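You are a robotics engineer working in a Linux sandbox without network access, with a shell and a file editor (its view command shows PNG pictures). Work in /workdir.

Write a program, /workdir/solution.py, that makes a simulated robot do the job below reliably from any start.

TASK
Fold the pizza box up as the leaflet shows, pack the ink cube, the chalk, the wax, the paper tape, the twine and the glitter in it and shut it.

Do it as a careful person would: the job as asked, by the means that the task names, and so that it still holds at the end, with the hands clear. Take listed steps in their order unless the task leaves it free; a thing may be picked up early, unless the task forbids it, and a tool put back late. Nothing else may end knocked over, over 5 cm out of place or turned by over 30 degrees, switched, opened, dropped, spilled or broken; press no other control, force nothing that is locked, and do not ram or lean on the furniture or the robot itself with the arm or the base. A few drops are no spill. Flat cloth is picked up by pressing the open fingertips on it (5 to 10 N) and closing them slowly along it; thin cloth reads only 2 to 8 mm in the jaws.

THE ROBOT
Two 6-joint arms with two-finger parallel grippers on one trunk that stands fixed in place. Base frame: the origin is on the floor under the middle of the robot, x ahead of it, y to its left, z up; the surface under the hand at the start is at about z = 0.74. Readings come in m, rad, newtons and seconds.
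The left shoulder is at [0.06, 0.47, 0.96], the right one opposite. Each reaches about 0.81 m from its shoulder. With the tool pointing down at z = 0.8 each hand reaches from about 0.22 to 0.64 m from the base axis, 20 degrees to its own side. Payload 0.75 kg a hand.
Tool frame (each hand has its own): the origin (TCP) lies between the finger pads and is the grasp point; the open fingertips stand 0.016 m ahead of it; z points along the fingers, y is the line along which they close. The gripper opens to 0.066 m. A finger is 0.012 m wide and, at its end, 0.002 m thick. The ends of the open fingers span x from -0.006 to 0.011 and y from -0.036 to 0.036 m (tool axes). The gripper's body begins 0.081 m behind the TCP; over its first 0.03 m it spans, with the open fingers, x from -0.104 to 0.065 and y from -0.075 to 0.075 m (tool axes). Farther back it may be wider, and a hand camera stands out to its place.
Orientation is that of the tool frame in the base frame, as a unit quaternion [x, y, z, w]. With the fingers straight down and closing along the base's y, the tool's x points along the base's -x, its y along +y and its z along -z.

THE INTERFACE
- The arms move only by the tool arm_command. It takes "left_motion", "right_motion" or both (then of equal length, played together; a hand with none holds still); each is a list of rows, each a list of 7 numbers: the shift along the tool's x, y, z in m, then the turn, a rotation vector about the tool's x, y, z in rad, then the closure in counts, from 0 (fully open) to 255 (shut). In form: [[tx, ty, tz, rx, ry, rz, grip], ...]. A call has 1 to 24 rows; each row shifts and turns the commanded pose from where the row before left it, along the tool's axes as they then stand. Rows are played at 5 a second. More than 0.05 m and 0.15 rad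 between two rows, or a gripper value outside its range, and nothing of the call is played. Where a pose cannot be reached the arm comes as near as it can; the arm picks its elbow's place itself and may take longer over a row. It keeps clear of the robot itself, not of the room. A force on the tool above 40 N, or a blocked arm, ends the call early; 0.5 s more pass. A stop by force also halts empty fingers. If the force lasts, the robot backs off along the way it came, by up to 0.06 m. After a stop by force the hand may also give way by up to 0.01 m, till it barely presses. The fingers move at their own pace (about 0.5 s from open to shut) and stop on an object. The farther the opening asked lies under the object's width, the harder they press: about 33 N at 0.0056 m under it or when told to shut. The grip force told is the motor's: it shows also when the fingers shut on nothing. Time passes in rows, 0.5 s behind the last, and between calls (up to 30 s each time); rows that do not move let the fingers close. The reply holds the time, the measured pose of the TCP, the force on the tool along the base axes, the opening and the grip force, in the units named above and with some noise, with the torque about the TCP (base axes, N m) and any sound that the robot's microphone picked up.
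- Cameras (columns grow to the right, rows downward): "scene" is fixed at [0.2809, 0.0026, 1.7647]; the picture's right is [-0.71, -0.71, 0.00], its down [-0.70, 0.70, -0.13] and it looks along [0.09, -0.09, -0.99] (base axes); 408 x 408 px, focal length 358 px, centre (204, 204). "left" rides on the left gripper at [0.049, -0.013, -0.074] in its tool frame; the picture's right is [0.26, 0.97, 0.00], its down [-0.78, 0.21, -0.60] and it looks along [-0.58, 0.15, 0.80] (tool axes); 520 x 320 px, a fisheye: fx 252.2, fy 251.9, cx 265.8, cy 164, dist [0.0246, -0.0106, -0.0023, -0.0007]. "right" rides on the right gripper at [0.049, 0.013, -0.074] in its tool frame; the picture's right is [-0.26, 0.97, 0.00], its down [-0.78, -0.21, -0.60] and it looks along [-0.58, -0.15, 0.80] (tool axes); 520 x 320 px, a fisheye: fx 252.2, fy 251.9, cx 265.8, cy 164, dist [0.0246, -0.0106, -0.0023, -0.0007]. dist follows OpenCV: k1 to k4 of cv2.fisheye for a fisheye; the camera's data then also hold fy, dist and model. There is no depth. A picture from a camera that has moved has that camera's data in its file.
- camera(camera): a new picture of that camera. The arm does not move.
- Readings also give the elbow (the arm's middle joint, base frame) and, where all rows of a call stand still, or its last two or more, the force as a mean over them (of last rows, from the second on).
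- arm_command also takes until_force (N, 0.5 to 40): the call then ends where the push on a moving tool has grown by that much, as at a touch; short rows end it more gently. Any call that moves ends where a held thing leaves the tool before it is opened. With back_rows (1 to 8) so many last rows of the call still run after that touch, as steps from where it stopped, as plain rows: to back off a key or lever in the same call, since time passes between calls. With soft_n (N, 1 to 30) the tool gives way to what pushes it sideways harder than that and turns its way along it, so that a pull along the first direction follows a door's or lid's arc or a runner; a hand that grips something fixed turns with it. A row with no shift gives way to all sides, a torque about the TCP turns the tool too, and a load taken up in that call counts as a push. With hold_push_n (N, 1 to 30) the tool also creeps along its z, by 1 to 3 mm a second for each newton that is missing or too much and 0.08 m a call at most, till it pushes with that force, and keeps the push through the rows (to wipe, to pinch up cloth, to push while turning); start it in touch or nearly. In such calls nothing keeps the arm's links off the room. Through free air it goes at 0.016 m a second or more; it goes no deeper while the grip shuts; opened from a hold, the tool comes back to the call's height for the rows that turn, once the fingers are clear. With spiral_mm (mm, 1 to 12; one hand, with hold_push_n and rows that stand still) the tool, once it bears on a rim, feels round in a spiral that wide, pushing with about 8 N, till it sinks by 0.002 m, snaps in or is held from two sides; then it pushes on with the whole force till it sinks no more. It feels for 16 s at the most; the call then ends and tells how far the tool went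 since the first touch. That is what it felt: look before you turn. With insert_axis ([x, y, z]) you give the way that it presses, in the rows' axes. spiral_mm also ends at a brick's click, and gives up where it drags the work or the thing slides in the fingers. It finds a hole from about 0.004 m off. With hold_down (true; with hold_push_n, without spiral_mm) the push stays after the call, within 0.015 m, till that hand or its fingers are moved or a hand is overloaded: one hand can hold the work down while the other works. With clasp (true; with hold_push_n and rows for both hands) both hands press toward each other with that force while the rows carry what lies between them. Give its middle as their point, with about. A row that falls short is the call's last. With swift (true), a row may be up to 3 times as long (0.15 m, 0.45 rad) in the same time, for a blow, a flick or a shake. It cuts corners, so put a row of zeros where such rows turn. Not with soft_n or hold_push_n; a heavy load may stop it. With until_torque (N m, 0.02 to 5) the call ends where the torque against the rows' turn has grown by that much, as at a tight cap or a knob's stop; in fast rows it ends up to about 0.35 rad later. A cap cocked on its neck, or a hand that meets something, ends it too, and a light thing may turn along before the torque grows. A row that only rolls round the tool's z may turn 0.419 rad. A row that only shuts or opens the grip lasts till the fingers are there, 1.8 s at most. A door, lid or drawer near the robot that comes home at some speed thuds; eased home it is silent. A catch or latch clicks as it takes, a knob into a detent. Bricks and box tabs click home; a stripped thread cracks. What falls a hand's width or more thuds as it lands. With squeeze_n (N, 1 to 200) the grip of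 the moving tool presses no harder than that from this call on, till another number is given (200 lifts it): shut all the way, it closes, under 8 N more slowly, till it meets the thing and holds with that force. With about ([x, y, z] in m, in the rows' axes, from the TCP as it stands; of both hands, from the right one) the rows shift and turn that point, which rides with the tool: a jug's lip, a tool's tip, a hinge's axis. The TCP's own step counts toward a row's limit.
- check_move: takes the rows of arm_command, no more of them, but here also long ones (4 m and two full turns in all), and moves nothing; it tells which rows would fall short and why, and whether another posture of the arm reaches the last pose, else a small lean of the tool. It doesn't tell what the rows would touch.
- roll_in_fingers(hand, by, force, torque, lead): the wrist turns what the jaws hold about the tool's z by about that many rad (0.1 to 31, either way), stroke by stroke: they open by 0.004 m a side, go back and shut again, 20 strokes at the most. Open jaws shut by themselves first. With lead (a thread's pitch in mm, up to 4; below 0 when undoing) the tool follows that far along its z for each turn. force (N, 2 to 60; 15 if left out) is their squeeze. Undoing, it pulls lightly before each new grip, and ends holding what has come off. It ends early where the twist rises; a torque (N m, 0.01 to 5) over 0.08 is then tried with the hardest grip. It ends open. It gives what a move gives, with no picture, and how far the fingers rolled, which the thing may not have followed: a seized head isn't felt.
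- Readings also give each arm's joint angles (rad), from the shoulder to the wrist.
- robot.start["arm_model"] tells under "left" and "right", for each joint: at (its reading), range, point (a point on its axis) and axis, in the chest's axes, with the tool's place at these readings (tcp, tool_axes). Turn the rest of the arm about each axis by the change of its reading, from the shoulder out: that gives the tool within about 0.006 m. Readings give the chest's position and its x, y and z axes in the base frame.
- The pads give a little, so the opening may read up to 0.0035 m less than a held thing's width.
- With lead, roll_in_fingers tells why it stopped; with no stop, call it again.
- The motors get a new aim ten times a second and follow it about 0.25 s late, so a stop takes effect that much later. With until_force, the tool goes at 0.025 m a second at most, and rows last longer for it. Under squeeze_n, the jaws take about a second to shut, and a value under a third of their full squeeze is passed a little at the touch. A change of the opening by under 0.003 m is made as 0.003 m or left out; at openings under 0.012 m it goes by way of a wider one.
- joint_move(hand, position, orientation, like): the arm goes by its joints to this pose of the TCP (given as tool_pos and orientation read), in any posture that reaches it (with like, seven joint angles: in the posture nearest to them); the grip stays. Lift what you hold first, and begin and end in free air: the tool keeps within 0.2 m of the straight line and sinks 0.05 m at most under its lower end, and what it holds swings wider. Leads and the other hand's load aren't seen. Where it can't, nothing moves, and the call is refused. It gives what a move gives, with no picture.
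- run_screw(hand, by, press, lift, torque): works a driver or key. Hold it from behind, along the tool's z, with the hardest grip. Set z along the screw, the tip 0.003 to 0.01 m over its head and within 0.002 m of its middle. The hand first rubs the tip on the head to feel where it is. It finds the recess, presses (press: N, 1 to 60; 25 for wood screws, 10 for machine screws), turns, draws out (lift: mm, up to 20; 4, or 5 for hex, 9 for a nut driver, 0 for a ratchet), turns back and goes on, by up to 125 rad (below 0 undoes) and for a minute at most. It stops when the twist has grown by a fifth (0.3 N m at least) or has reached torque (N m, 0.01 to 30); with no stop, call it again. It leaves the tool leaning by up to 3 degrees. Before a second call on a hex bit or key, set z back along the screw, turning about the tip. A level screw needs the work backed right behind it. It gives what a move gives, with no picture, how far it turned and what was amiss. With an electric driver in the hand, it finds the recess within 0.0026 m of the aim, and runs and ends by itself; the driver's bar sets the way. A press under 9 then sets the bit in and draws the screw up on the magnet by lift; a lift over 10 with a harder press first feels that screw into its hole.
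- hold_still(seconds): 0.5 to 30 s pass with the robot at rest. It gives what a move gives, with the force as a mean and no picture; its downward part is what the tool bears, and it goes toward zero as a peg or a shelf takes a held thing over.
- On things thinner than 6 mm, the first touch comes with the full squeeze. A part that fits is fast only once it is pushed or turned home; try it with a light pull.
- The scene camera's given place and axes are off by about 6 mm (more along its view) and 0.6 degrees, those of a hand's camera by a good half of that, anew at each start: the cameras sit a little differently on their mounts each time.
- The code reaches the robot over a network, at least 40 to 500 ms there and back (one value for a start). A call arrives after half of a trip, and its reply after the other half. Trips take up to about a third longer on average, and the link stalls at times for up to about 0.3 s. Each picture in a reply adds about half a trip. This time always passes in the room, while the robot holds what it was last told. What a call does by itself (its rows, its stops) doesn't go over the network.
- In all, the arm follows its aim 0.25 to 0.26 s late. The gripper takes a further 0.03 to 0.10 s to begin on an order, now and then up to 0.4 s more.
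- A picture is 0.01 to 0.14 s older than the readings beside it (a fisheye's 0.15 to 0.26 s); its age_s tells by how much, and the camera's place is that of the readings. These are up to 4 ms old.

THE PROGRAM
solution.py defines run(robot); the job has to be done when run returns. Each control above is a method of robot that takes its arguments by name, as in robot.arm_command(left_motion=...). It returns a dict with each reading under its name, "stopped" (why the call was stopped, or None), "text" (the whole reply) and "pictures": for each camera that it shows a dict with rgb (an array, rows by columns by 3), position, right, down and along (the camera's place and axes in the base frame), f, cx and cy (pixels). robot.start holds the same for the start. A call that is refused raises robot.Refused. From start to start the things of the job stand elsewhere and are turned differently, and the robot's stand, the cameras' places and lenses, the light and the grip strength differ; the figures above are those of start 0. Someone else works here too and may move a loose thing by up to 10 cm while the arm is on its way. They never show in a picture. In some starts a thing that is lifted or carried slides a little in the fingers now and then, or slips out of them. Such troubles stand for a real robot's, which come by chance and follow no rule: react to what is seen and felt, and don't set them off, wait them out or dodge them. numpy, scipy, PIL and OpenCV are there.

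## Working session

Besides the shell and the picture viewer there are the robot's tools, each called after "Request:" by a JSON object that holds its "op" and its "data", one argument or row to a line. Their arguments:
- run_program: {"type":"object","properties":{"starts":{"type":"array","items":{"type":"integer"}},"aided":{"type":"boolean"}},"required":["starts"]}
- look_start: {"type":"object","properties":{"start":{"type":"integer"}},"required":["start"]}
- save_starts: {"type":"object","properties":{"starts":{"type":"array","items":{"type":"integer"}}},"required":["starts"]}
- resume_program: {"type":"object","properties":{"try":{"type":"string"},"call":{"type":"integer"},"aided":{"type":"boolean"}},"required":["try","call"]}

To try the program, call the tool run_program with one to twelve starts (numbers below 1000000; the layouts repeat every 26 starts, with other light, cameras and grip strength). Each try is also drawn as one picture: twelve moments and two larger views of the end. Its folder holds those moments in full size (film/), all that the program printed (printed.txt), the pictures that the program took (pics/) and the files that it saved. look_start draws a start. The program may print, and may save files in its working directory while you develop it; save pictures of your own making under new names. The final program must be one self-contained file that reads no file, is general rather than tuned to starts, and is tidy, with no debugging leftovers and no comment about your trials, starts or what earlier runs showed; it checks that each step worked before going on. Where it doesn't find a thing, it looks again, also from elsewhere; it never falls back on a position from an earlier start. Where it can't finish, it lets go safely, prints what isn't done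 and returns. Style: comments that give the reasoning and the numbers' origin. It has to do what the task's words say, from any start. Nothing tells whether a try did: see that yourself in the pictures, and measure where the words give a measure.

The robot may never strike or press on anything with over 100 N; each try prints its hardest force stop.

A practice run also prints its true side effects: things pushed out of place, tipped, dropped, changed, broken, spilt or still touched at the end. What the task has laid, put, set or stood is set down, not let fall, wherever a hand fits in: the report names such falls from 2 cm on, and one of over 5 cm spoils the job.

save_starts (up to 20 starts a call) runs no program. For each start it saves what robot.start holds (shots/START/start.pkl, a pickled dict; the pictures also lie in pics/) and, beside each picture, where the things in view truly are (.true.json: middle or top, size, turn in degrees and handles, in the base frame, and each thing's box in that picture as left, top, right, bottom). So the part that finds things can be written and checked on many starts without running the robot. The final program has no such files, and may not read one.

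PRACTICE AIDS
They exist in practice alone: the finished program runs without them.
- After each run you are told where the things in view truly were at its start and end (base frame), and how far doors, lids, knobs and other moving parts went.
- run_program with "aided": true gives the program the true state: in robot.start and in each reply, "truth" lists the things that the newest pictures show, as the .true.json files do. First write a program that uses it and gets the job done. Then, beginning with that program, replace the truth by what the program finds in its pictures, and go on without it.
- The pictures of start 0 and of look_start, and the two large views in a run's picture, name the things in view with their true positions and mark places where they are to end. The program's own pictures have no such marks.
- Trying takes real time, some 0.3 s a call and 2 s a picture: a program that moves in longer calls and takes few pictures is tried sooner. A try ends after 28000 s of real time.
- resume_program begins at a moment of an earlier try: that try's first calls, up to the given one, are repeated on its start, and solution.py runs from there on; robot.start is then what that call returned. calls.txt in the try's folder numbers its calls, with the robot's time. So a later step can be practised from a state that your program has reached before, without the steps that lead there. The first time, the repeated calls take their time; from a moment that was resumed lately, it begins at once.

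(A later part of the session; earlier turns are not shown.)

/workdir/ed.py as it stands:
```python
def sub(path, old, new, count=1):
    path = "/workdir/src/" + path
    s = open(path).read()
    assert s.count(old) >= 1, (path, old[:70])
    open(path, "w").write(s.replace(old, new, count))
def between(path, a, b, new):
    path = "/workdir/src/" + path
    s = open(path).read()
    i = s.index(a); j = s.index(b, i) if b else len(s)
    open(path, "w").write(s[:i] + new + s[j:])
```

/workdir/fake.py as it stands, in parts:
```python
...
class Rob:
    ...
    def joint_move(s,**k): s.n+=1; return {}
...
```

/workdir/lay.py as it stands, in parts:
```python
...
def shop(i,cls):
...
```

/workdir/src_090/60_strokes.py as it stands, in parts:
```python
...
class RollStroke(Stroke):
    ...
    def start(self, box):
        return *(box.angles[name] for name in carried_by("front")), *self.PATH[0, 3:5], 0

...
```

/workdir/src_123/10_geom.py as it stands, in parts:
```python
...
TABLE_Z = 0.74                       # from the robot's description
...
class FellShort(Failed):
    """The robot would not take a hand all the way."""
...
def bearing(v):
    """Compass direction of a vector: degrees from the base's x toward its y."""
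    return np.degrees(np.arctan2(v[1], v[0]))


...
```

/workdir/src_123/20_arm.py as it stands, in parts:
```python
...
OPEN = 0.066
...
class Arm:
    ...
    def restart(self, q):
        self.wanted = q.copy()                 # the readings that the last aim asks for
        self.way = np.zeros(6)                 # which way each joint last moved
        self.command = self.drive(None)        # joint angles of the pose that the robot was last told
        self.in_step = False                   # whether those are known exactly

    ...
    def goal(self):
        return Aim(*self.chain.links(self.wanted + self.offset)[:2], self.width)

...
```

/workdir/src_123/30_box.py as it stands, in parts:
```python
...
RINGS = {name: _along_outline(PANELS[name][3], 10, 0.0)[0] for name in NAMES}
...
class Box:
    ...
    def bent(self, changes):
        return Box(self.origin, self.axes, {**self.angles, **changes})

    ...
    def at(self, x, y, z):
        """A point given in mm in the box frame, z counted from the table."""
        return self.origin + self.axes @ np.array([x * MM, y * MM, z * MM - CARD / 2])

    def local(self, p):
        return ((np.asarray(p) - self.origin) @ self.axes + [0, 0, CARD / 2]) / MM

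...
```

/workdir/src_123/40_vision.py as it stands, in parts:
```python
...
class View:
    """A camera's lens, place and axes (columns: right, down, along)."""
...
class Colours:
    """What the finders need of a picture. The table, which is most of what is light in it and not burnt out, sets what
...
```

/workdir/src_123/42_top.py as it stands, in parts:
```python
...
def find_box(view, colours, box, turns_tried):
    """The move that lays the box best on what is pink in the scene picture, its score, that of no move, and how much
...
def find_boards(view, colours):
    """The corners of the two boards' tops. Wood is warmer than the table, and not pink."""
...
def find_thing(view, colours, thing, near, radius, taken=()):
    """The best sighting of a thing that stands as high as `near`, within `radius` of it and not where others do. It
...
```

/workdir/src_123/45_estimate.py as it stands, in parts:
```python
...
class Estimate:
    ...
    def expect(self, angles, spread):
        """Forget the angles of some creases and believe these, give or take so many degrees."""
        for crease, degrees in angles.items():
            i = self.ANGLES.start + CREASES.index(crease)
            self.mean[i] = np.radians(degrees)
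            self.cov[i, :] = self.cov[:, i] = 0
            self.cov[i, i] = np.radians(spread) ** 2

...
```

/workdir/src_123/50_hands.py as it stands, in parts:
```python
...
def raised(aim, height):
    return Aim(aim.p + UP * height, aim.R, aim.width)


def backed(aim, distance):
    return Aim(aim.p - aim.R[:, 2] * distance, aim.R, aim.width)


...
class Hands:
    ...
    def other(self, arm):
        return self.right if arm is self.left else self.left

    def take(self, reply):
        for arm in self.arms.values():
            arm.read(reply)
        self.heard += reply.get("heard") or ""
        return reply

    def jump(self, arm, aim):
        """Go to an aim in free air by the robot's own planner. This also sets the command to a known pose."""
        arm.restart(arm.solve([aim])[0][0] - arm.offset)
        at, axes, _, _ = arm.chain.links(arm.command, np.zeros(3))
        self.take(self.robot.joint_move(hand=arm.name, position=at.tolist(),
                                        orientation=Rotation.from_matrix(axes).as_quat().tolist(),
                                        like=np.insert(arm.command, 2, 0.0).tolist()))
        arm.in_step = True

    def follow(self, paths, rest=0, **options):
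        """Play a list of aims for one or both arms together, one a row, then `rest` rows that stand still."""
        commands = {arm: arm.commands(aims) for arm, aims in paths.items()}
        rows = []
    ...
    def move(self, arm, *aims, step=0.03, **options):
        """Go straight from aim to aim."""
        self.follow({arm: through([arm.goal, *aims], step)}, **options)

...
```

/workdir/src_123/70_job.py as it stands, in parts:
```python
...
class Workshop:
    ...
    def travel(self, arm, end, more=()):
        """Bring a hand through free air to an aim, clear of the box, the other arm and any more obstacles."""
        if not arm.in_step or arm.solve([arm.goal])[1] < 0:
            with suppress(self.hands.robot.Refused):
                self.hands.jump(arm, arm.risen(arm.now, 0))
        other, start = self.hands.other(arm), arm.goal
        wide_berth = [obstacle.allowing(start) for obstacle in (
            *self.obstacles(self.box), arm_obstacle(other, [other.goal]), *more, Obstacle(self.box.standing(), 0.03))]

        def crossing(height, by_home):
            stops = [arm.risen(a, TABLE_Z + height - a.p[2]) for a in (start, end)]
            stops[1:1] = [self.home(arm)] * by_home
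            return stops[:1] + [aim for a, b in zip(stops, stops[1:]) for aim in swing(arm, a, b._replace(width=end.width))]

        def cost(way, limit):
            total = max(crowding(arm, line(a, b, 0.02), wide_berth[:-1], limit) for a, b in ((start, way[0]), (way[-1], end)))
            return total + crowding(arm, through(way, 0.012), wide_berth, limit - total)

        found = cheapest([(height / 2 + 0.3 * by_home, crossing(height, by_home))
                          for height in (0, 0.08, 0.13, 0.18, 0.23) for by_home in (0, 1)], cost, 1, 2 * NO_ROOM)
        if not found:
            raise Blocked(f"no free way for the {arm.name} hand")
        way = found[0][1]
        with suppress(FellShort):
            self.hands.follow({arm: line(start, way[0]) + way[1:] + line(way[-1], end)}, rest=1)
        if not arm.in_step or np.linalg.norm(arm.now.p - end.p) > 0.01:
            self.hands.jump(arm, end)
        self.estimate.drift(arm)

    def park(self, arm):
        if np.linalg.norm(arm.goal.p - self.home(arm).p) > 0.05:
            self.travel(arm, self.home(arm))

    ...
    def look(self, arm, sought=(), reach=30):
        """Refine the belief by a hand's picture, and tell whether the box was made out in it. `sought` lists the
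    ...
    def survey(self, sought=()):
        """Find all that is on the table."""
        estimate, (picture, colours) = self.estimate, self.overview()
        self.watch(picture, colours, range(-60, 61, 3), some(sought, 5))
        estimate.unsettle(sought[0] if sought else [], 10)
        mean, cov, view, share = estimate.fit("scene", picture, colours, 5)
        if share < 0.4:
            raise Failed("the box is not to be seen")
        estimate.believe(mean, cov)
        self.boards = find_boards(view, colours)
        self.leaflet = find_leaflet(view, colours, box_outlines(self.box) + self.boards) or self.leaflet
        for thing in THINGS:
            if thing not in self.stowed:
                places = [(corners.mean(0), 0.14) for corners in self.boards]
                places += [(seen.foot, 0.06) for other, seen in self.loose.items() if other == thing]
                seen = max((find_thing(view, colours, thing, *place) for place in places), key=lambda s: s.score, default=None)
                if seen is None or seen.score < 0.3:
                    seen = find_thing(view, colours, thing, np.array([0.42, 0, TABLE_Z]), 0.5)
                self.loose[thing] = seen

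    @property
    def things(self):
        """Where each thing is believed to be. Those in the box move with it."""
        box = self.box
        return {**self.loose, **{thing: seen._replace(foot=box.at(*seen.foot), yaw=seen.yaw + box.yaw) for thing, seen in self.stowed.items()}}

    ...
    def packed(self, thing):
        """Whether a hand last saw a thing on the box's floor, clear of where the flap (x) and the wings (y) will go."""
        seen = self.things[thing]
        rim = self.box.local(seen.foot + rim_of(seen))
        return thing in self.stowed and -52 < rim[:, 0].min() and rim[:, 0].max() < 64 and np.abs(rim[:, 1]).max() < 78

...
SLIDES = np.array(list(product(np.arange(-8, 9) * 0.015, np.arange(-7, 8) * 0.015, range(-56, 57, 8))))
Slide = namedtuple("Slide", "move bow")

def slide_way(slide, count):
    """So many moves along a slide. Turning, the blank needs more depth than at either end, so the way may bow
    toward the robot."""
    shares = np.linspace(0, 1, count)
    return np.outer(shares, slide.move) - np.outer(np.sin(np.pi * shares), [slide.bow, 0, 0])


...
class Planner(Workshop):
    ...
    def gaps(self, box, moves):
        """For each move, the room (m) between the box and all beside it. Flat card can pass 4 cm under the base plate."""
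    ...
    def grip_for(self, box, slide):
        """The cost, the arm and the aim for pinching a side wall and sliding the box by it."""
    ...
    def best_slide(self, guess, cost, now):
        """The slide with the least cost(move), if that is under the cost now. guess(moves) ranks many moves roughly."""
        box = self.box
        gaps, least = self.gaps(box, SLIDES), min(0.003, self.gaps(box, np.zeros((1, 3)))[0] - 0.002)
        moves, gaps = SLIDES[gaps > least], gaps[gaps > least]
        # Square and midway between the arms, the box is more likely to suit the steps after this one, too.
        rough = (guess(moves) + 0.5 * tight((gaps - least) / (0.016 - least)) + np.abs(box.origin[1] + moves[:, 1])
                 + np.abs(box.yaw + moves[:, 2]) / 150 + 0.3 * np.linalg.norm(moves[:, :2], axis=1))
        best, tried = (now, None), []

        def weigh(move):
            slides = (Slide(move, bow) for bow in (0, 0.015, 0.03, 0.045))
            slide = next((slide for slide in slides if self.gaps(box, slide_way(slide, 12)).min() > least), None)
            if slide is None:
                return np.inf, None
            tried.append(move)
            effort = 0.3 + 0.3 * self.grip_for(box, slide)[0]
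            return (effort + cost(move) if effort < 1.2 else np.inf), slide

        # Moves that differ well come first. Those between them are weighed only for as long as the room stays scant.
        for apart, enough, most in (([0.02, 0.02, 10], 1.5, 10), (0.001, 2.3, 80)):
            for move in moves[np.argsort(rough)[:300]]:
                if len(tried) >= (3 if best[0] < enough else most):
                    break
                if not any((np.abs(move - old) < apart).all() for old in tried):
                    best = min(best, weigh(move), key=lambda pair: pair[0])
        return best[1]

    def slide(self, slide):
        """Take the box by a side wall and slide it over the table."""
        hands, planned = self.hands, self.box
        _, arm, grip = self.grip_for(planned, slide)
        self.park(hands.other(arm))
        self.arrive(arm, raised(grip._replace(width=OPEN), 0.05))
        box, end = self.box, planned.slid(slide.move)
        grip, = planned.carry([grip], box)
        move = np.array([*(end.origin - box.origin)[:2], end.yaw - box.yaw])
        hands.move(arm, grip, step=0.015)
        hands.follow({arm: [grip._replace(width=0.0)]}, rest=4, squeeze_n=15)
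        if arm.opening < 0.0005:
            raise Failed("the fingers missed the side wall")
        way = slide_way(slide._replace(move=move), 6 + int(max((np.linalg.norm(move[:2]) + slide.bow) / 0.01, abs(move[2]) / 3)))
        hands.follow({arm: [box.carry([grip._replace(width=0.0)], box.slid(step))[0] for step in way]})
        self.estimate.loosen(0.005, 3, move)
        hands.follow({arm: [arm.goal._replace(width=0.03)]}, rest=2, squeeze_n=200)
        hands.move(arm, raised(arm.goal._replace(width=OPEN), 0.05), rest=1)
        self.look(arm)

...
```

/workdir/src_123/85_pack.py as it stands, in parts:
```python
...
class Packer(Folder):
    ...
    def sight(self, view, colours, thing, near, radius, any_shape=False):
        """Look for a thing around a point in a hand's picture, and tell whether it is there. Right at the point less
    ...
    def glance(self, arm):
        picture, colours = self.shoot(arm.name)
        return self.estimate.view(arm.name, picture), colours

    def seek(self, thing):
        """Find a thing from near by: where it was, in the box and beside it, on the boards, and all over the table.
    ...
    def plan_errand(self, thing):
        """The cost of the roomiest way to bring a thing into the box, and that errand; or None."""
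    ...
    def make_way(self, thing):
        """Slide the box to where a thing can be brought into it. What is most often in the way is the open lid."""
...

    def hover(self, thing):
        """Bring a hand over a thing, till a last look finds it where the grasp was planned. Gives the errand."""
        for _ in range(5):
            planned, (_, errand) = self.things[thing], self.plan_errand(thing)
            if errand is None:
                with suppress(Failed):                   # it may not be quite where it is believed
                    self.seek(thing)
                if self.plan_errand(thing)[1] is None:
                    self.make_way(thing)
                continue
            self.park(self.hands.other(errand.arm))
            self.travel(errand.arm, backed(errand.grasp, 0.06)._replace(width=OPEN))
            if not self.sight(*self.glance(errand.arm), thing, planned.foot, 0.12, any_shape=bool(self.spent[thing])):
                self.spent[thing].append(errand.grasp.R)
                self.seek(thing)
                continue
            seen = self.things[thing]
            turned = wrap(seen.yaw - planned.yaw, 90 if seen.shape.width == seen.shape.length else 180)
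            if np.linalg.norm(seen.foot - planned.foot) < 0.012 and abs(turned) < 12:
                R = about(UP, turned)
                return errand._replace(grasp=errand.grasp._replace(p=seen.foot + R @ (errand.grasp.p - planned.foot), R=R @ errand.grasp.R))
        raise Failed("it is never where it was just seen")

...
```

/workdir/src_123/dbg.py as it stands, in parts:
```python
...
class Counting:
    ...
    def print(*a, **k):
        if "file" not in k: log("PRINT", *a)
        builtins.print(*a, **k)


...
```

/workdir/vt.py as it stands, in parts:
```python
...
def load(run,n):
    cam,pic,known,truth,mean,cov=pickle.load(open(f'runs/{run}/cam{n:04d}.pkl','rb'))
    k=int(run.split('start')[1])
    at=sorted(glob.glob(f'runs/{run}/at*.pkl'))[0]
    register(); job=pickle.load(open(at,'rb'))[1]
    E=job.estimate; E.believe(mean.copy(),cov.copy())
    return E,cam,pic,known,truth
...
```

View /workdir/v/wood.png

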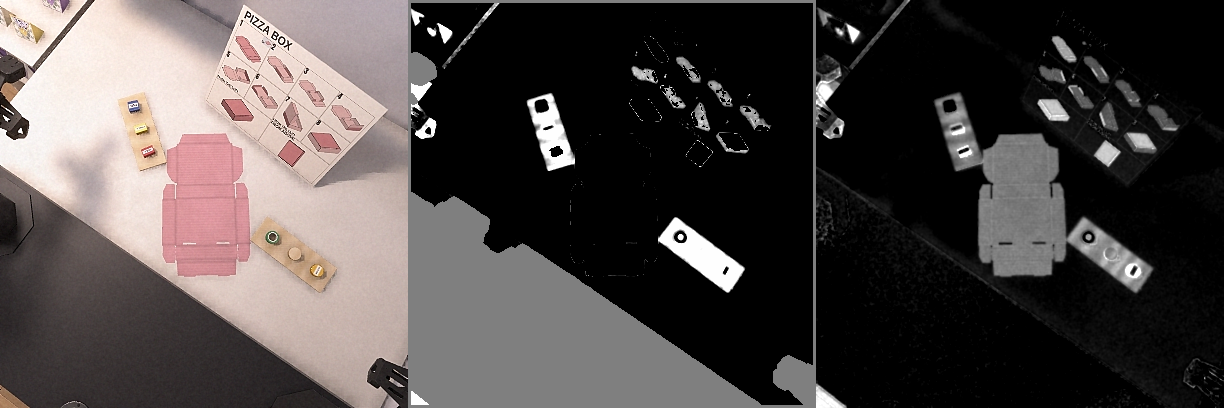

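```bash
cd /workdir && export OMP_NUM_THREADS=1 OPENBLAS_NUM_THREADS=1 && cat src/30_box.py | sed -n 1,75p; cat > t91.py <<'E'
from lay import *
np.set_printoptions(precision=3,suppress=True)
W=shop(91,Job); E=W.estimate
s=pickle.load(open('shots/91/start.pkl','rb'))
E.expect({"side+":88,"side-":88},1)
b0=W.box
print('start',b0.origin,b0.yaw)
for n in ('003','122','139'):
    pic={**s['pictures']['scene'],'rgb':cv2.imread(f'runs/123_start91/pics/{n}_scene.png')[...,::-1].copy()}
    C=Colours(pic,[]); v=View(pic)
    move,score,*_=find_box(v,C,b0 if n!='003' else b0.bent({"side+":0,"side-":0}),range(-60,61,2))
    print(n,move,score,[((b.mean(0)*1000).round(),round(bearing(b[1]-b[0]))) for b in find_boards(v,C)])
print('gap now',W.gaps(b0,np.zeros((1,3))))
for bow in (0,0.015,0.03):
    print(bow,W.gaps(b0,slide_way(Slide(move,bow),12)))
print('corners local',[b0.local(c).round() for c in W.boards[0]])
print(RINGS['wing+'].round(3)[::4])
E
python3 t91.py
```

```text
# ---------------------------------------------------------------- the box

# The blank in its own frame (mm): origin in the middle of the floor panel, x toward the lid, y to the left.
# Measured from pictures of the flat blank. "+" is the left part of a pair, "-" the right one.
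CARD = 3 * MM
HALF_X, HALF_Y, WALL = 69.0, 86.5, 39.0


def _both(half):
    return half + _mirror(half)


def _mirror(outline):
    return [(x, -y) for x, y in outline[::-1]]


def _panels():
    """Name: (parent, a point of the crease, its axis, outline)."""
    panels = {"floor": (None, None, None, _both([(-69, 86.5), (69, 86.5)])),
              "front": ("floor", (-69, 0), (0, 1), _both([(-108, 86), (-69, 86)])),
              "top": ("front", (-108, 0), (0, 1), _both([(-115, 84), (-108, 84)])),
              "inner": ("top", (-115, 0), (0, 1),
                        _both([(-152, 31), (-155, 33), (-155, 63), (-152, 65), (-152, 81), (-115, 84)])),
              "back": ("floor", (69, 0), (0, -1), _both([(69, 86), (108, 86)])),
              "lid": ("back", (108, 0), (0, -1), _both([(108, 82.5), (237, 82.5)])),
              "flap": ("lid", (237, 0), (0, -1), _both([(237, 76), (268, 66)]))}
    for sign, mark, shape in ((1, "+", list), (-1, "-", _mirror)):
        panels["side" + mark] = ("floor", (0, sign * 86.5), (sign, 0),
                                 shape([(-65.5, 86.5), (65.5, 86.5), (65.5, 125.5), (-65.5, 125.5)]))
        panels["front ear" + mark] = ("side" + mark, (-65.5, 0), (0, 1),
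                                      shape([(-65.5, 90), (-65.5, 124), (-94, 124), (-116, 114), (-116, 90)]))
        panels["back ear" + mark] = ("side" + mark, (65.5, 0), (0, -1),
                                     shape([(65.5, 90), (112.5, 90), (112.5, 114), (93, 124), (65.5, 124)]))
        panels["wing" + mark] = ("lid", (0, sign * 82.5), (sign, 0),
                                 shape([(115, 82.5), (230, 82.5), (218, 113.5), (150, 113.5), (131, 102), (120, 92)]))
    return panels


PANELS = _panels()
NAMES = list(PANELS)
CREASES = NAMES[1:]
LABEL = _both([(146.5, 49.6), (198.3, 49.6)])           # white, on the outside of the lid


def panel_frames(angles):
    """Where each panel lies in the box frame (z = 0 in the middle of the floor's card) at these crease angles."""
    frames = {"floor": (np.eye(3), np.zeros(3))}
    for name in CREASES:
        parent, point, axis, _ = PANELS[name]
        r = turn(np.radians(angles[name]) * np.array([*axis, 0.0]))
        c = np.array([*point, 0.0]) * MM
        R, t = frames[parent]
        frames[name] = (R @ r, t + R @ (c - r @ c))
    return frames


def _along_outline(outline, step, phase):
    """Points on an outline and its direction there."""
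    corners = np.array([(*c, 0.0) for c in outline])
    points, ways = [], []
    for a, b in zip(corners, np.roll(corners, -1, 0)):
        count = max(1, int(np.linalg.norm(b - a) / step))
        for s in (np.arange(count) + phase) / count:
            points.append((a + (b - a) * s) * MM)
            ways.append(unit(b - a))
    return np.array(points), np.array(ways)


def _over_face(name):
    """Points all over a panel but for its margin."""
    corners = np.float32(PANELS[name][3])
    grid = product(*(np.arange(a, b, 10) for a, b in zip(corners.min(0), corners.max(0))))
    return np.reshape([(x * MM, y * MM, 0) for x, y in grid if depth_in(name, (x, y)) > 4], (-1, 3))
start [0.37  0.01  0.741] 34.00000000000001
003 [0. 0. 0.] 0.927989661693573 [(array([ 426., -249.,  748.]), 86), (array([489., 321., 748.]), 52)]
122 [0. 0. 0.] 0.8398854732513428 [(array([ 429., -249.,  748.]), 86), (array([489., 321., 748.]), 52)]
139 [ -0.015   0.048 -32.   ] 0.7588128447532654 [(array([ 429., -249.,  748.]), 86), (array([519., 315., 748.]), 66)]
gap now [-0.001]
0 [-0.001  0.003  0.007  0.011  0.014  0.016  0.016  0.013  0.017  0.015  0.019  0.02 ]
0.015 [-0.001  0.001  0.004  0.006  0.009  0.012  0.015  0.02   0.027  0.022  0.023  0.02 ]
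0.03 [-0.001 -0.001 -0.     0.001  0.004  0.007  0.01   0.014  0.019  0.029  0.027  0.02 ]
corners local [array([177., 113.,   8.]), array([405., 187.,   8.]), array([379., 268.,   8.]), array([151., 193.,   8.])]
[[0.115 0.082 0.   ]
 [0.157 0.082 0.   ]
 [0.199 0.082 0.   ]
 [0.226 0.093 0.   ]
 [0.195 0.114 0.   ]
 [0.15  0.114 0.   ]]
```

```bash
cd /workdir && export OMP_NUM_THREADS=1 OPENBLAS_NUM_THREADS=1 && grep -n "Refused" src/[0-9]*.py; cat src/05_head.py src/10_geom.py | head -150; cat src/80_fold.py
```

```text
src/70_job.py:43:            with suppress(self.hands.robot.Refused):
src/70_job.py:258:            with suppress(Failed, self.hands.robot.Refused):
src/85_pack.py:203:        except (Failed, hands.robot.Refused):
src/90_run.py:63:            except (Failed, self.hands.robot.Refused) as why:
src/90_run.py:82:    with suppress(Failed, robot.Refused):
"""Folds the pizza box as its leaflet shows, packs the six things in it and shuts it.

The arms are soft, and their readings are some degrees off. So all work is done in one belief about the arms' errors,
the cameras' errors, the box's pose and its fourteen creases, which every picture refines by the edges of the card.

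One hand holds the box down while the other bends a panel. Folded card springs back, so each panel is bent well past
the angle at which it is to stay. For each step the stroke that leaves both hands the most room is picked, and where
none has enough, the box is slid to a better place first. Each step ends with a look at its result; after a mishap the
hands withdraw, everything is found anew and the step is done again.

Lengths are in metres, except places on the blank, which are in millimetres; angles are in degrees, except the joints'.
"""
import re
from collections import Counter, namedtuple
from contextlib import contextmanager, suppress
from functools import lru_cache, partial
from itertools import product

import cv2
import numpy as np
from scipy.spatial.transform import Rotation

MM = 0.001
UP = np.array([0.0, 0.0, 1.0])
TABLE_Z = 0.74                       # from the robot's description


class Failed(Exception):
    """A step could not be done."""


class NoRoom(Failed):
    """No way was found that keeps the hands clear."""


class Blocked(Failed):
    """A hand finds no free way from where it is."""


class FellShort(Failed):
    """The robot would not take a hand all the way."""


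class Slipped(Failed):
    """What the fingers held has left them."""


# ---------------------------------------------------------------- geometry

def turn(v):
    """Rotation matrix of a rotation vector."""
    angle = np.sqrt(v[0] * v[0] + v[1] * v[1] + v[2] * v[2])
    return turns(np.asarray(v) / angle, angle) if angle > 1e-12 else np.eye(3)


def turns(axis, angles):
    """Rotation matrices about one unit axis."""
    k = np.array([[0, -axis[2], axis[1]], [axis[2], 0, -axis[0]], [-axis[1], axis[0], 0]])
    angles = np.asarray(angles)[..., None, None]
    return np.eye(3) + np.sin(angles) * k + (1 - np.cos(angles)) * (k @ k)


def turn_of(R):
    return Rotation.from_matrix(R).as_rotvec()


def about(axis, degrees):
    return turns(axis, np.radians(degrees))


def unit(v):
    return np.asarray(v, float) / np.linalg.norm(v)


def wrap(angle, period=360.0):
    return (angle + period / 2) % period - period / 2


def bearing(v):
    """Compass direction of a vector: degrees from the base's x toward its y."""
    return np.degrees(np.arctan2(v[1], v[0]))


def toward(degrees):
    return np.array([np.cos(np.radians(degrees)), np.sin(np.radians(degrees)), 0.0])


def attitude(heading, lean, back):
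    """Tool axes for fingers that lean `lean` degrees from straight down, tips toward the compass direction
    `heading`. Stood upright again, the tool's back (-x, the side away from the camera) would face `back`."""
    return about(toward(heading - 90), lean) @ about(UP, back) @ np.diag([-1.0, 1.0, -1.0])


def line_of(a, b, step):
    """Points from a to b, at most a step apart."""
    return np.linspace(a, b, int(np.linalg.norm(np.subtract(b, a)) / step) + 2)


def block(low, high, step):
    """Points on the faces of an axis-aligned block."""
    ticks = [np.linspace(a, b, int(np.ceil((b - a) / step)) + 1) for a, b in zip(low, high)]
    points = np.stack(np.meshgrid(*ticks), -1).reshape(-1, 3)
    return points[((points == low) | (points == high)).any(1)]


# ---------------------------------------------------------------- folding

KEPT = 0.57                              # the share of its greatest bend that a crease keeps, as measured
FRONT = carried_by("front")
# The states in which the front wall and the lid come to rest. Others would look much the same from above.
RAISED = states({"front": range(0, 61, 4), "top": range(0, 31, 6), "inner": [2]})
UNROLLED = states({"front": range(46, 59, 4), "top": range(20, 61, 8), "inner": range(0, 71, 10)})
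OPENED = states({"back": range(0, 70, 2)})
ROLLED = [dict.fromkeys(FRONT, 89)]
UNSHUT = states({"back": range(35, 66, 5), "lid": range(0, 67, 6), "flap": [66]})
SHUT = states({"back": (84, 89), "lid": range(80, 97, 4), "flap": [88]})


class Folder(Planner):
    """The steps of the leaflet. Each crease is bent well past its place, kept there for two seconds and eased back."""

    def __init__(self, robot):
        super().__init__(robot)
        self.more = dict.fromkeys(CREASES, 0.0)          # degrees to bend further where a crease has kept too little
        self.rolled = False                              # whether a go at the roll has been begun

    def catch_edge(self, stroke):
        """Press a fingertip against the cut edge of a flap that lies flat. Gives the flap's angle that the height of
        the fingertip suggests while that is on the table."""
        arm, box = stroke.arm, self.box
        beside = stroke.on_edge(box, 0, off=0.004)
        down = line(arm.goal, raised(beside, 0.008), 0.02) + line(raised(beside, 0.008), beside, 0.003)
        across = [beside] * 2 + [stroke.on_edge(box, 0, off=0.002)] + [stroke.on_edge(box, 0, f) for f in (0, 3, 6, 8)]
        across += [stroke.on_edge(box, 2, f) for f in np.linspace(10, stroke.grip(0), 3)]
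        # The fingertip bears on the table with 4 N till it has the edge, so that it cannot ride over the card.
        across = [aim._replace(push=aim.push - 4 * UP) for aim in across]
        self.push(arm, down + across[:5])
        level, _ = stroke.lifted(box, arm.now)
        self.push(arm, across[5:])
        return np.clip(level, -5, 5)

    def lift_edge(self, stroke):
        """Lift a flat flap by its cut edge and lay it down again. Each aim starts from where the finger truly is: one
        that ran ahead would make the soft arm ease its push on the edge. Tells how far the flap followed the finger,
        and whether it then got away: the edge can slip off the pad, and the flap can flip up."""
        arm, box, lift = stroke.arm, self.box, 0.0
        level = self.catch_edge(stroke)
        angle, run_on = stroke.lifted(box, arm.now)
        lost = run_on > 0.02                             # more than the belief's error: the finger rode over the card
        for _ in range(24):
            if lost or angle - level >= stroke.LIFT:
                break
            arm.set_out(stroke.on_edge(box, angle - 6, off=-run_on))
            self.push(arm, [stroke.on_edge(box, angle + 3, stroke.grip(angle - level), -run_on, lift)] * 2)
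            rise, further = stroke.lifted(box, arm.now)
            lost = abs(further - run_on) > 0.006 or rise > angle + 12
            if not lost:
                angle, run_on, lift = rise, further, np.clip(lift + 0.7 * (angle + 3 - rise), 0, 18)
        if lost:
            self.push(arm, [Aim(arm.now.p + UP * 0.005, arm.goal.R, OPEN)])
        else:
            back = zip(np.linspace(angle, 10, 4), np.linspace(1, 0.3, 4) * stroke.grip(angle))
            self.push(arm, [stroke.on_edge(box, a, f, -run_on) for a, f in back] + [stroke.on_edge(box, 10, off=0.004)])
        self.hands.move(arm, raised(stroke.on_edge(box, 0, off=0.004), 0.04 + 0.01 * lost), rest=1)
        self.estimate.loosen(0.006, 4)
        return angle - level, lost

    def stand_up(self, stroke):
        """Push a flap that stands off the table past the 26 degrees at which its crease resists most."""
        arm, box, stood = stroke.arm, self.box, stroke.STOOD
        start = box.angles[stroke.name]
        ramp = [stroke.behind(box, start, stroke.force(start) * share) for share in (0, 1 / 3, 2 / 3)]
        self.push(arm, line(arm.goal, stroke.behind(box, start, off=0.005), 0.006) + ramp[:2])
        if start > stood:
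            return
        met, harder, lifts = stroke.reach(box, arm.now), stroke.behind(box, stood, 1.1 * stroke.force(0)), [0, 3, 6, 9]
        self.push(arm, ramp[2:] + [stroke.behind(box, a, stroke.force(a)) for a in np.r_[start:45:3, max(45, start):stood + 1:5]])
        while start < 20 and met - stroke.reach(box, arm.now) < 0.25 * stroke.length * MM:
            if not lifts:
                raise Failed("it does not give")
            self.push(arm, [harder._replace(push=harder.push + lifts.pop(0) * UP)] * 2)
        if arm.goal.p[2] - arm.now.p[2] > 0.005:         # friction holds the finger down, where it would jam at the crease
            self.push(arm, [stroke.behind(box, stood, 3)] * 3)

    def bend_flap(self, stroke):
        """Push a flap over, and ease it back."""
        arm, box, end = stroke.arm, self.box, stroke.end
        self.stand_up(stroke)
        angles = np.arange(max(box.angles[stroke.name], stroke.STOOD + 5), end - 15, 5)
        self.push(arm, [stroke.behind(box, a, stroke.force(a)) for a in angles])
        asked, got = angles[-1], stroke.bent(box, arm.now)
        for _ in range(4):
            if got < end - 3:
                more = np.linspace(asked, asked + min(20, end - got), 4)[1:]
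                self.push(arm, [stroke.behind(box, a, 7) for a in more])
                asked, got = more[-1], stroke.bent(box, arm.now)
        self.hands.wait(2)
        rest = KEPT * got - 8
        back = [stroke.behind(box, a, f) for a, f in zip(np.linspace(got, rest, 8), np.linspace(4, 0, 8))]
        clear = stroke.behind(box, rest, off=0.004)
        self.push(arm, back + [clear] + line(clear, raised(clear, 0.038)))
        self.hands.move(arm, arm.goal._replace(width=OPEN), rest=2)
        self.estimate.loosen(0.006, 3)

    def fold_flap(self, name, arms, stations, wanted):
        """Bend a side, a wing or the lid's flap so that it comes to rest at about the wanted angle."""
        stroke = self.get_ready(FlapStroke.options(arms, name, wanted / KEPT + self.more[name], stations)).stroke
        if self.box.angles[name] < 13:                   # from above, smaller angles look much like none
            lifted, lost = self.lift_edge(stroke)
            self.estimate.expect({name: 0.6 * max(0, lifted - 11)}, 2)     # the first 11 degrees are elastic
            self.look(stroke.arm, states({name: range(0, 46, 3)}) if lost else ())
            if lifted < 17 and self.box.angles[name] < 13:
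                raise Failed("its edge slipped off the finger")
        self.bend_flap(stroke)
        self.estimate.expect(dict.fromkeys(carried_by(name)[1:], -6), 6)   # a side's ears rub on the card under them
        self.measure(states({name: range(0, 130, 4)}), stroke.arm)
        short = wanted - self.box.angles[name]
        self.more[name] += np.clip(short, 0, 5) / KEPT if short < 20 else 0     # with more the finger had slipped

    def fold_ear(self, name, arm):
        hands = self.hands
        stroke = self.get_ready(EarStroke.options([arm], name, 86 / KEPT + self.more[name])).stroke
        box = self.box
        start = box.angles[name]
        hands.follow({arm: line(arm.goal, stroke.aim(box, start, 0.04), 0.015) + [stroke.aim(box, start)]}, rest=4, squeeze_n=10)
        if arm.opening < 0.0005:
            raise Failed("the fingers missed it")
        hands.follow({arm: [stroke.aim(box, a) for a in np.linspace(start, stroke.end, 24)]})
        hands.wait(2)
        back, last = [stroke.aim(box, a) for a in np.linspace(stroke.end, 95, 9)], stroke.last(box)
        hands.follow({arm: back + line(back[-1], last, 0.003) + [last._replace(width=0.03)]}, rest=2)
        hands.move(arm, raised(arm.goal, 0.04), raised(arm.goal._replace(width=OPEN), 0.05), rest=1, squeeze_n=200)
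        self.estimate.expect({stroke.side: 83}, 4)
        self.estimate.loosen(0.003, 2)
        self.measure(states({name: range(-10, 130, 5)}), arm)
        self.more[name] = 8 * (40 < self.box.angles[name] < 80)

    def raise_front(self):
        stroke = self.get_ready(FrontStroke.options(self.arms, "front", 88, (0, -15, 15))).stroke
        hands, arm, angles = self.hands, stroke.arm, self.box.angles
        if angles["front"] + angles["top"] < 20:
            lifted, lost = self.lift_edge(stroke)
            if lifted < 17 and not lost:                 # the edge gets away when the wall top's crease gives
                raise Failed("its edge does not come up")
            self.estimate.expect({"front": 1, "top": 15}, 4)
            self.look(arm)
        box = self.box
        against = partial(stroke.against, box)

        def push_over(path):
            ramp = [against(*path[0, :3], path[0, 3] * share) for share in (0, 0.3, 0.6)]
            self.push(arm, line(arm.goal, against(*path[0, :3], off=0.006), 0.006) + ramp + sum(stages(against, path, 7), []))

        push_over(stroke.BREAK)
        pins = [stroke.pinning(box, *node) for node in np.linspace((40, 0), (6, 10), 10)]
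        hands.rub(self.braced(arm, line(arm.goal, pins[0], 0.004) + pins[1:]))
        hands.rub(self.braced(arm, pins[-1:]), rest=10)
        hands.rub(self.braced(arm, pins[:4:-2] + line(pins[5], against(2, 28, 12, off=0.006), 0.004)))
        push_over(stroke.RAISE)
        hands.wait(2)
        rest = 42, 32, 20
        self.push(arm, [against(*node) for node in np.linspace(stroke.RAISE[-1], (*rest, 0), 10)] + [against(*rest, off=0.006)])
        hands.move(arm, raised(arm.goal._replace(width=OPEN), 0.05), rest=1)
        self.estimate.loosen(0.006, 3)
        self.measure(RAISED, arm)

    def straighten(self, arm):
        """Pinch a side upright. One that leans outward lifts its ears into the way of the inner wall."""
        name, hands = "side" + arm.mark, self.hands
        box = self.box.bent({name: 92})
        options = [(price, [raised(aim._replace(width=OPEN), 0.05), aim]) for price, aim in side_grips(box, arm)]
        _, aims = roomiest(arm, options, self.obstacles(box, [name]))
        if aims:
            self.park(hands.other(arm))
            self.arrive(arm, aims[0])
            grip, = box.carry(aims[1:], self.box)
            hands.move(arm, grip._replace(width=0.04), step=0.015)
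            hands.follow({arm: [grip._replace(width=0.0)]}, rest=12, squeeze_n=15)
            hands.follow({arm: [grip]}, rest=2, squeeze_n=200)
            hands.move(arm, raised(grip._replace(width=OPEN), 0.06), rest=1)
            self.estimate.expect({name: 83}, 4)
            self.estimate.loosen(0.005, 3)

    def roll_front(self):
        """Roll the wall's top and the inner wall over, and press the tabs home."""
        strokes = RollStroke.options(self.arms)
        if self.rolled:                                      # the plain stroke needs less room, so it stays as a last resort
            strokes = LimpRollStroke.options(self.arms) + RollStroke.options(self.arms, 1.5)
            for arm in self.arms:
                self.straighten(arm)
        hands, plan = self.hands, self.get_ready(strokes)
        stroke, arm, box = plan.stroke, plan.stroke.arm, self.box
        (start, *legs), hands.heard, self.rolled = stroke.legs(box, 8), "", True
        hands.move(arm, *start, step=0.015)
        for aims in legs:
            hands.rub(self.braced(arm, aims))
        self.rock(stroke, box)
        self.estimate.expect(dict(zip(FRONT, stroke.SHUT)), 1)
        self.let_go()
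        self.latch(hands.other(arm), plan.box.carry(plan.helps[1], box))
        hands.move(arm, raised(arm.goal, 0.04), raised(arm.goal._replace(width=OPEN), 0.06), rest=1)
        if self.clicked():                                   # the doubled wall traps the front ears, and they the sides
            self.estimate.expect(dict.fromkeys(["side+", "side-", "front ear+", "front ear-"], 89), 2)
        self.estimate.loosen(0.005, 3)
        self.measure(ROLLED + UNROLLED, arm)

    def rock(self, stroke, box):
        """Pinch the inner wall against the front wall, till the tabs have passed over the floor to their slots."""
        hands, arm, (first, last) = self.hands, stroke.arm, stroke.ROCK
        hands.rub({self.holder: [staying(-20 * UP)]})        # the pinch may lever the box up against the holding hand
        for _ in range(4):
            wide = stroke.pinch(box, *first)._replace(width=first[2] + 0.002)
            hands.rub({arm: line(arm.goal, wide, 0.004)}, squeeze_n=200)
            if arm.now.p[2] - wide.p[2] > 0.012:
                raise Failed("the inner wall has caught on the ears")
            hands.rub({arm: [stroke.pinch(box, *first)._replace(width=0.0)]}, rest=2)
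            for lean, depth, _ in np.linspace(first, last, 6)[1:]:
                hands.rub({arm: [stroke.pinch(box, lean, depth, arm.opening)._replace(width=0.0)]}, rest=1)
            hands.wait(1)
            if arm.opening < stroke.PASSED[0]:
                raise Failed("the fingers missed the wall")
            if arm.opening < stroke.PASSED[1]:
                hands.rub({arm: [stroke.pinch(box, *last)._replace(width=0.0)]}, rest=2, squeeze_n=9)
                return
        raise Failed("its tabs do not get to their slots")

    def clicked(self):
        return "click" in self.hands.heard

    def bear_down(self, arm, way, force, least):
        """Raise a hand's push (N) step by step, till the tabs have clicked and it reads so much. The robot would stop
        at a reading of 40 N; the reading includes the joints' friction. Gives the push that was last asked for."""
        try:
            while not (self.clicked() and arm.force[2] >= least) and np.linalg.norm(arm.force) < 35 and force < 55:
                force += np.clip((36 - arm.force[2]) / 3, 1.5, 5)
                self.hands.rub({arm: [staying(force * way)]}, rest=2)
        except Failed:
            return 14
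        return force

    def latch(self, arm, aims):
        """Press the ridge of the wall that the other hand pinches, which drives the tabs into their slots."""
        hands, pincher, way = self.hands, self.hands.other(arm), unit(aims[1].push)
        self.travel(arm, aims[0])
        self.press(arm, aims[1]._replace(push=14 * way))
        force = self.bear_down(arm, way, 14, 0)
        # Without the friction of the pinch the same push seats the tabs fully.
        hands.rub({pincher: [pincher.goal._replace(width=0.02)]}, rest=2, squeeze_n=200)
        self.bear_down(arm, way, force - 4, 26)
        hands.follow({arm: [arm.goal] + through([arm.goal, raised(arm.goal, 0.012), raised(backed(arm.goal, 0.04), 0.025)], 0.01)})

    def raise_back(self):
        hands, stroke = self.hands, self.get_ready(BackStroke.options(self.arms, 95)).stroke
        arm, box = stroke.arm, self.box
        start = box.angles["back"]
        hands.follow({arm: line(arm.goal, stroke.aim(box, start, 0.03), 0.015) + [stroke.aim(box, start)]}, rest=4, squeeze_n=10)
        if arm.opening < 0.0005:
            raise Failed("the fingers missed the wing")
        hands.follow({arm: [stroke.aim(box, a) for a in np.linspace(start, stroke.end, 32)]})
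        hands.wait(2)
        hands.follow({arm: [stroke.aim(box, a) for a in np.linspace(stroke.end, 50, 12)] + [stroke.aim(box, 50, 0.03)]}, rest=2)
        hands.move(arm, backed(arm.goal, 0.04), backed(arm.goal._replace(width=OPEN), 0.06), rest=1, squeeze_n=200)
        self.estimate.expect({"lid": 0}, 3)
        self.estimate.unsettle(["wing" + arm.mark, "back ear+", "back ear-"], 3)
        self.estimate.loosen(0.005, 3)
        self.measure(OPENED, arm)

    def lid_strokes(self):
        return LidStroke.options(self.arms, "back", 90, (0, -20, 20))

    def lower_lid(self, stroke, hold):
        """Stand the back wall up and bend the lid down till its flap is about to pass over the front wall."""
        hands, arm, other, box = self.hands, stroke.arm, self.hands.other(stroke.arm), self.box
        self.park(arm)
        self.travel(other, hold[0])
        self.look(other)
        self.press(other, box.carry(hold, self.box)[1])
        self.arrive(arm, stroke.outline(self.box)[0])
        box = self.box
        start = box.angles["back"], box.angles["lid"]
        hands.move(arm, stroke.aim(box, *start, off=0.015), step=0.015)
        hands.move(arm, stroke.aim(box, *start), step=0.005)
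        nodes = np.r_[np.linspace(start, (90, start[1]), 9)[1:], np.linspace((90, start[1]), (90, 45), 17)[1:]]
        hands.follow({arm: [stroke.aim(box, *node, 2) for node in nodes]})
        lifted = raised(other.goal, 0.004)
        hands.follow({other: [other.goal, lifted] + line(lifted, backed(other.goal, 0.08))})
        hands.follow({arm: [stroke.aim(box, 90, a, 2) for a in np.linspace(45, stroke.LOWERED, 9)[1:]]}, rest=1)
        self.estimate.expect({"back": 89, "lid": stroke.LOWERED}, 3)
        self.estimate.loosen(0.006, 2)
        self.look(arm)

    def tuck_lid(self):
        hands, plan = self.hands, self.arrange(self.lid_strokes())
        stroke, arm, other = plan.stroke, plan.stroke.arm, hands.other(plan.stroke.arm)
        self.tried[stroke.manner] += 1
        self.lower_lid(stroke, plan.box.carry(plan.helps[0], self.box))
        box, ahead = self.box, self.box.axes[:, 0]
        hands.move(arm, stroke.jig(box, *stroke.TUCK[0]), step=0.004)
        above, clear, stop = plan.box.carry(plan.helps[1], box)
        self.travel(other, above)
        hands.follow({other: line(above, clear, 0.015) + line(clear, stop, 0.003)})
        for aims in stages(partial(stroke.jig, box), stroke.TUCK, 4):
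            hands.rub({arm: aims, other: [stop._replace(push=-max(0, aim.push @ ahead) * ahead) for aim in aims]})
        # A flap that has missed the way in stands on the front wall and keeps the lid from following.
        if arm.now.p[2] - arm.goal.p[2] < 0.005:
            hands.rub({arm: [stroke.on_lid(box, *stroke.CLOSE[0])]}, rest=2)
            for aims in stages(partial(stroke.on_lid, box), stroke.CLOSE, 4):
                hands.rub({arm: aims})
            hands.wait(2)
        hands.move(other, clear, raised(clear, 0.08))
        self.park(other)
        self.leave_lid(arm)

    def press_lid(self):
        """Press a lid home whose flap is in."""
        box, best = self.box, (NO_ROOM, None)
        for arm in self.arms:
            spots = [(abs(y) / 300, "lid", 205, y) for y in (0, -30, 30)]
            total, aims = roomiest(arm, holds(box.bent({"back": 89, "lid": 92}), arm, spots, 10), self.clutter(), best[0])
            best = (total, arm, aims) if aims else best
        if best[1] is None:
            raise NoRoom("no hand reaches the lid")
        _, arm, (_, down) = best
        self.park(self.hands.other(arm))
        self.arrive(arm, raised(down._replace(width=OPEN), 0.07))
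        down, = box.carry([down], self.box)
        self.hands.move(arm, raised(down, 0.03), rest=2)
        self.hands.move(arm, raised(down, 0.008), step=0.004)
        self.press(arm, down)
        self.hands.wait(2)
        self.leave_lid(arm)

    def leave_lid(self, arm):
        """A lid that has not stayed follows the finger up, so the hand rises till it is over the open lid's edge."""
        here = arm.goal
        self.hands.follow({arm: line(here, raised(here, 0.02), 0.004) + line(raised(here, 0.02), raised(here._replace(width=OPEN), 0.14))}, rest=2)
        self.estimate.loosen(0.005, 3)
        self.measure(SHUT + UNSHUT, arm)

    def flap_in(self):
        """Nothing else would keep the lid so far down."""
        return self.box.angles["back"] + self.box.angles["lid"] > 164

    def shut_lid(self):
        self.let_go()
        if not self.flap_in():
            self.tuck_lid()
        if self.flap_in() and not self.is_shut():
            self.press_lid()

    def is_shut(self):
        """Level is 180 degrees; pressed home, the lid sinks some 3 more."""
        return self.box.angles["back"] + self.box.angles["lid"] > 177
```

```bash
cd /workdir && export OMP_NUM_THREADS=1 OPENBLAS_NUM_THREADS=1 && python3 - <<'E'
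from ed import *
sub('50_hands.py', '''        self.take(self.robot.joint_move(hand=arm.name, position=at.tolist(),
                                        orientation=Rotation.from_matrix(axes).as_quat().tolist(),
                                        like=np.insert(arm.command, 2, 0.0).tolist()))
        arm.in_step = True''', '''        try:
            self.take(self.robot.joint_move(hand=arm.name, position=at.tolist(),
                                            orientation=Rotation.from_matrix(axes).as_quat().tolist(),
                                            like=np.insert(arm.command, 2, 0.0).tolist()))
        except self.robot.Refused as why:
            arm.restart(arm.q)
            raise FellShort(why) from None
        arm.in_step = True''')
sub('70_job.py', '''            with suppress(self.hands.robot.Refused):
                self.hands.jump(''', '''            with suppress(FellShort):
                self.hands.jump(''')
sub('70_job.py', '''                if seen is None or seen.score < 0.3:
                    seen = find_thing(view, colours, thing, np.array([0.42, 0, TABLE_Z]), 0.5)
                self.loose[thing] = seen
''', '''                if seen is None or seen.score < 0.3:     # it has been moved, or glare has bleached it
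                    halves = (find_thing(view, colours, thing, np.array([0.45, y, TABLE_Z]), 0.27) for y in (0.27, -0.27))
                    elsewhere = max(halves, key=lambda s: s.score)
                    seen = elsewhere if seen is None or elsewhere.score > 0.6 else seen
                self.loose[thing] = seen
''')
sub('70_job.py', '''        hands.move(arm, raised(arm.goal._replace(width=OPEN), 0.05), rest=1)
        self.look(arm)

    def arrive(''', '''        hands.move(arm, raised(arm.goal._replace(width=OPEN), 0.05), rest=1)
        self.look(arm)
        if touching:                                     # a board whose corner lay on the blank may have come along
            self.survey()

    def arrive(''')
sub('70_job.py', '''        _, arm, grip = self.grip_for(planned, slide)
        self.park(''', '''        _, arm, grip = self.grip_for(planned, slide)
        touching = self.gaps(planned, slide_way(slide, 1))[0] < 0.003
        self.park(''')
between('85_pack.py', '''    def hover(self, thing):''', '''            seen = self.things[thing]
            turned =''', '''    def hover(self, thing):
        """Bring a hand over a thing, till a last look finds it where the grasp was planned. Gives the errand."""
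        spent = self.spent[thing]
        if spent:                                        # after a mishap the view from above is too coarse to go by
            with suppress(Failed):
                self.seek(thing)
        for _ in range(5):
            planned, (_, errand) = self.things[thing], self.plan_errand(thing)
            if errand is None:
                with suppress(Failed):                   # it may not be quite where it is believed
                    self.seek(thing)
                if self.plan_errand(thing)[1] is None:
                    self.make_way(thing)
                continue
            spent.append(errand.grasp.R)
            self.park(self.hands.other(errand.arm))
            self.travel(errand.arm, backed(errand.grasp, 0.06)._replace(width=OPEN))
            if not self.sight(*self.glance(errand.arm), thing, planned.foot, 0.12, any_shape=len(spent) > 1):
                self.seek(thing)
                continue
            spent.pop()
''')
E
sed -n '/def hover/,/def pick/p' src/85_pack.py; cat ed.py
```

```text
    def hover(self, thing):
        """Bring a hand over a thing, till a last look finds it where the grasp was planned. Gives the errand."""
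        spent = self.spent[thing]
        if spent:                                        # after a mishap the view from above is too coarse to go by
            with suppress(Failed):
                self.seek(thing)
        for _ in range(5):
            planned, (_, errand) = self.things[thing], self.plan_errand(thing)
            if errand is None:
                with suppress(Failed):                   # it may not be quite where it is believed
                    self.seek(thing)
                if self.plan_errand(thing)[1] is None:
                    self.make_way(thing)
                continue
            spent.append(errand.grasp.R)
            self.park(self.hands.other(errand.arm))
            self.travel(errand.arm, backed(errand.grasp, 0.06)._replace(width=OPEN))
            if not self.sight(*self.glance(errand.arm), thing, planned.foot, 0.12, any_shape=len(spent) > 1):
                self.seek(thing)
                continue
            spent.pop()
            seen = self.things[thing]
            turned = wrap(seen.yaw - planned.yaw, 90 if seen.shape.width == seen.shape.length else 180)
            if np.linalg.norm(seen.foot - planned.foot) < 0.012 and abs(turned) < 12:
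                R = about(UP, turned)
                return errand._replace(grasp=errand.grasp._replace(p=seen.foot + R @ (errand.grasp.p - planned.foot), R=R @ errand.grasp.R))
        raise Failed("it is never where it was just seen")

    def pick(self, thing, errand):
def sub(path, old, new, count=1):
    path = "/workdir/src/" + path
    s = open(path).read()
    assert s.count(old) >= 1, (path, old[:70])
    open(path, "w").write(s.replace(old, new, count))
def between(path, a, b, new):
    path = "/workdir/src/" + path
    s = open(path).read()
    i = s.index(a); j = s.index(b, i) if b else len(s)
    open(path, "w").write(s[:i] + new + s[j:])
```

```bash
cd /workdir && export OMP_NUM_THREADS=1 OPENBLAS_NUM_THREADS=1 && python3 - <<'E'
from ed import *
sub('70_job.py', '''touching = self.gaps(planned, slide_way(slide, 1))[0] < 0.003''', '''touching = self.gaps(planned, STAY)[0] < 0.003''')
sub('70_job.py', '''self.gaps(box, np.zeros((1, 3)))[0]''', '''self.gaps(box, STAY)[0]''')
sub('70_job.py', '''Slide = namedtuple("Slide", "move bow")''', '''STAY = np.zeros((1, 3))
Slide = namedtuple("Slide", "move bow")''')
E
cat > t_gap.py <<'E'
from lay import *
out=[]
for i in range(26):
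    W=shop(i,Job); g0=W.gaps(W.box,STAY)[0]; W.estimate.expect({"side+":88,"side-":88},1)
    out.append((i,round(1000*float(g0)),round(1000*float(W.gaps(W.box,STAY)[0]))))
print(out)
E
python3 t_gap.py; ./mk.sh
```

```text
[(0, 39, 39), (1, 27, 27), (2, 2, 2), (3, 16, 16), (4, 27, 51), (5, 42, 33), (6, -2, -21), (7, 3, -19), (8, 5, 5), (9, 5, -17), (10, 19, 19), (11, -2, 29), (12, 4, 4), (13, -1, -1), (14, 10, 10), (15, 1, 1), (16, 42, 66), (17, -1, 36), (18, 10, 10), (19, 13, 13), (20, 12, 0), (21, 10, 37), (22, 12, 12), (23, 30, 30), (24, 25, 25), (25, 19, 19)]
```

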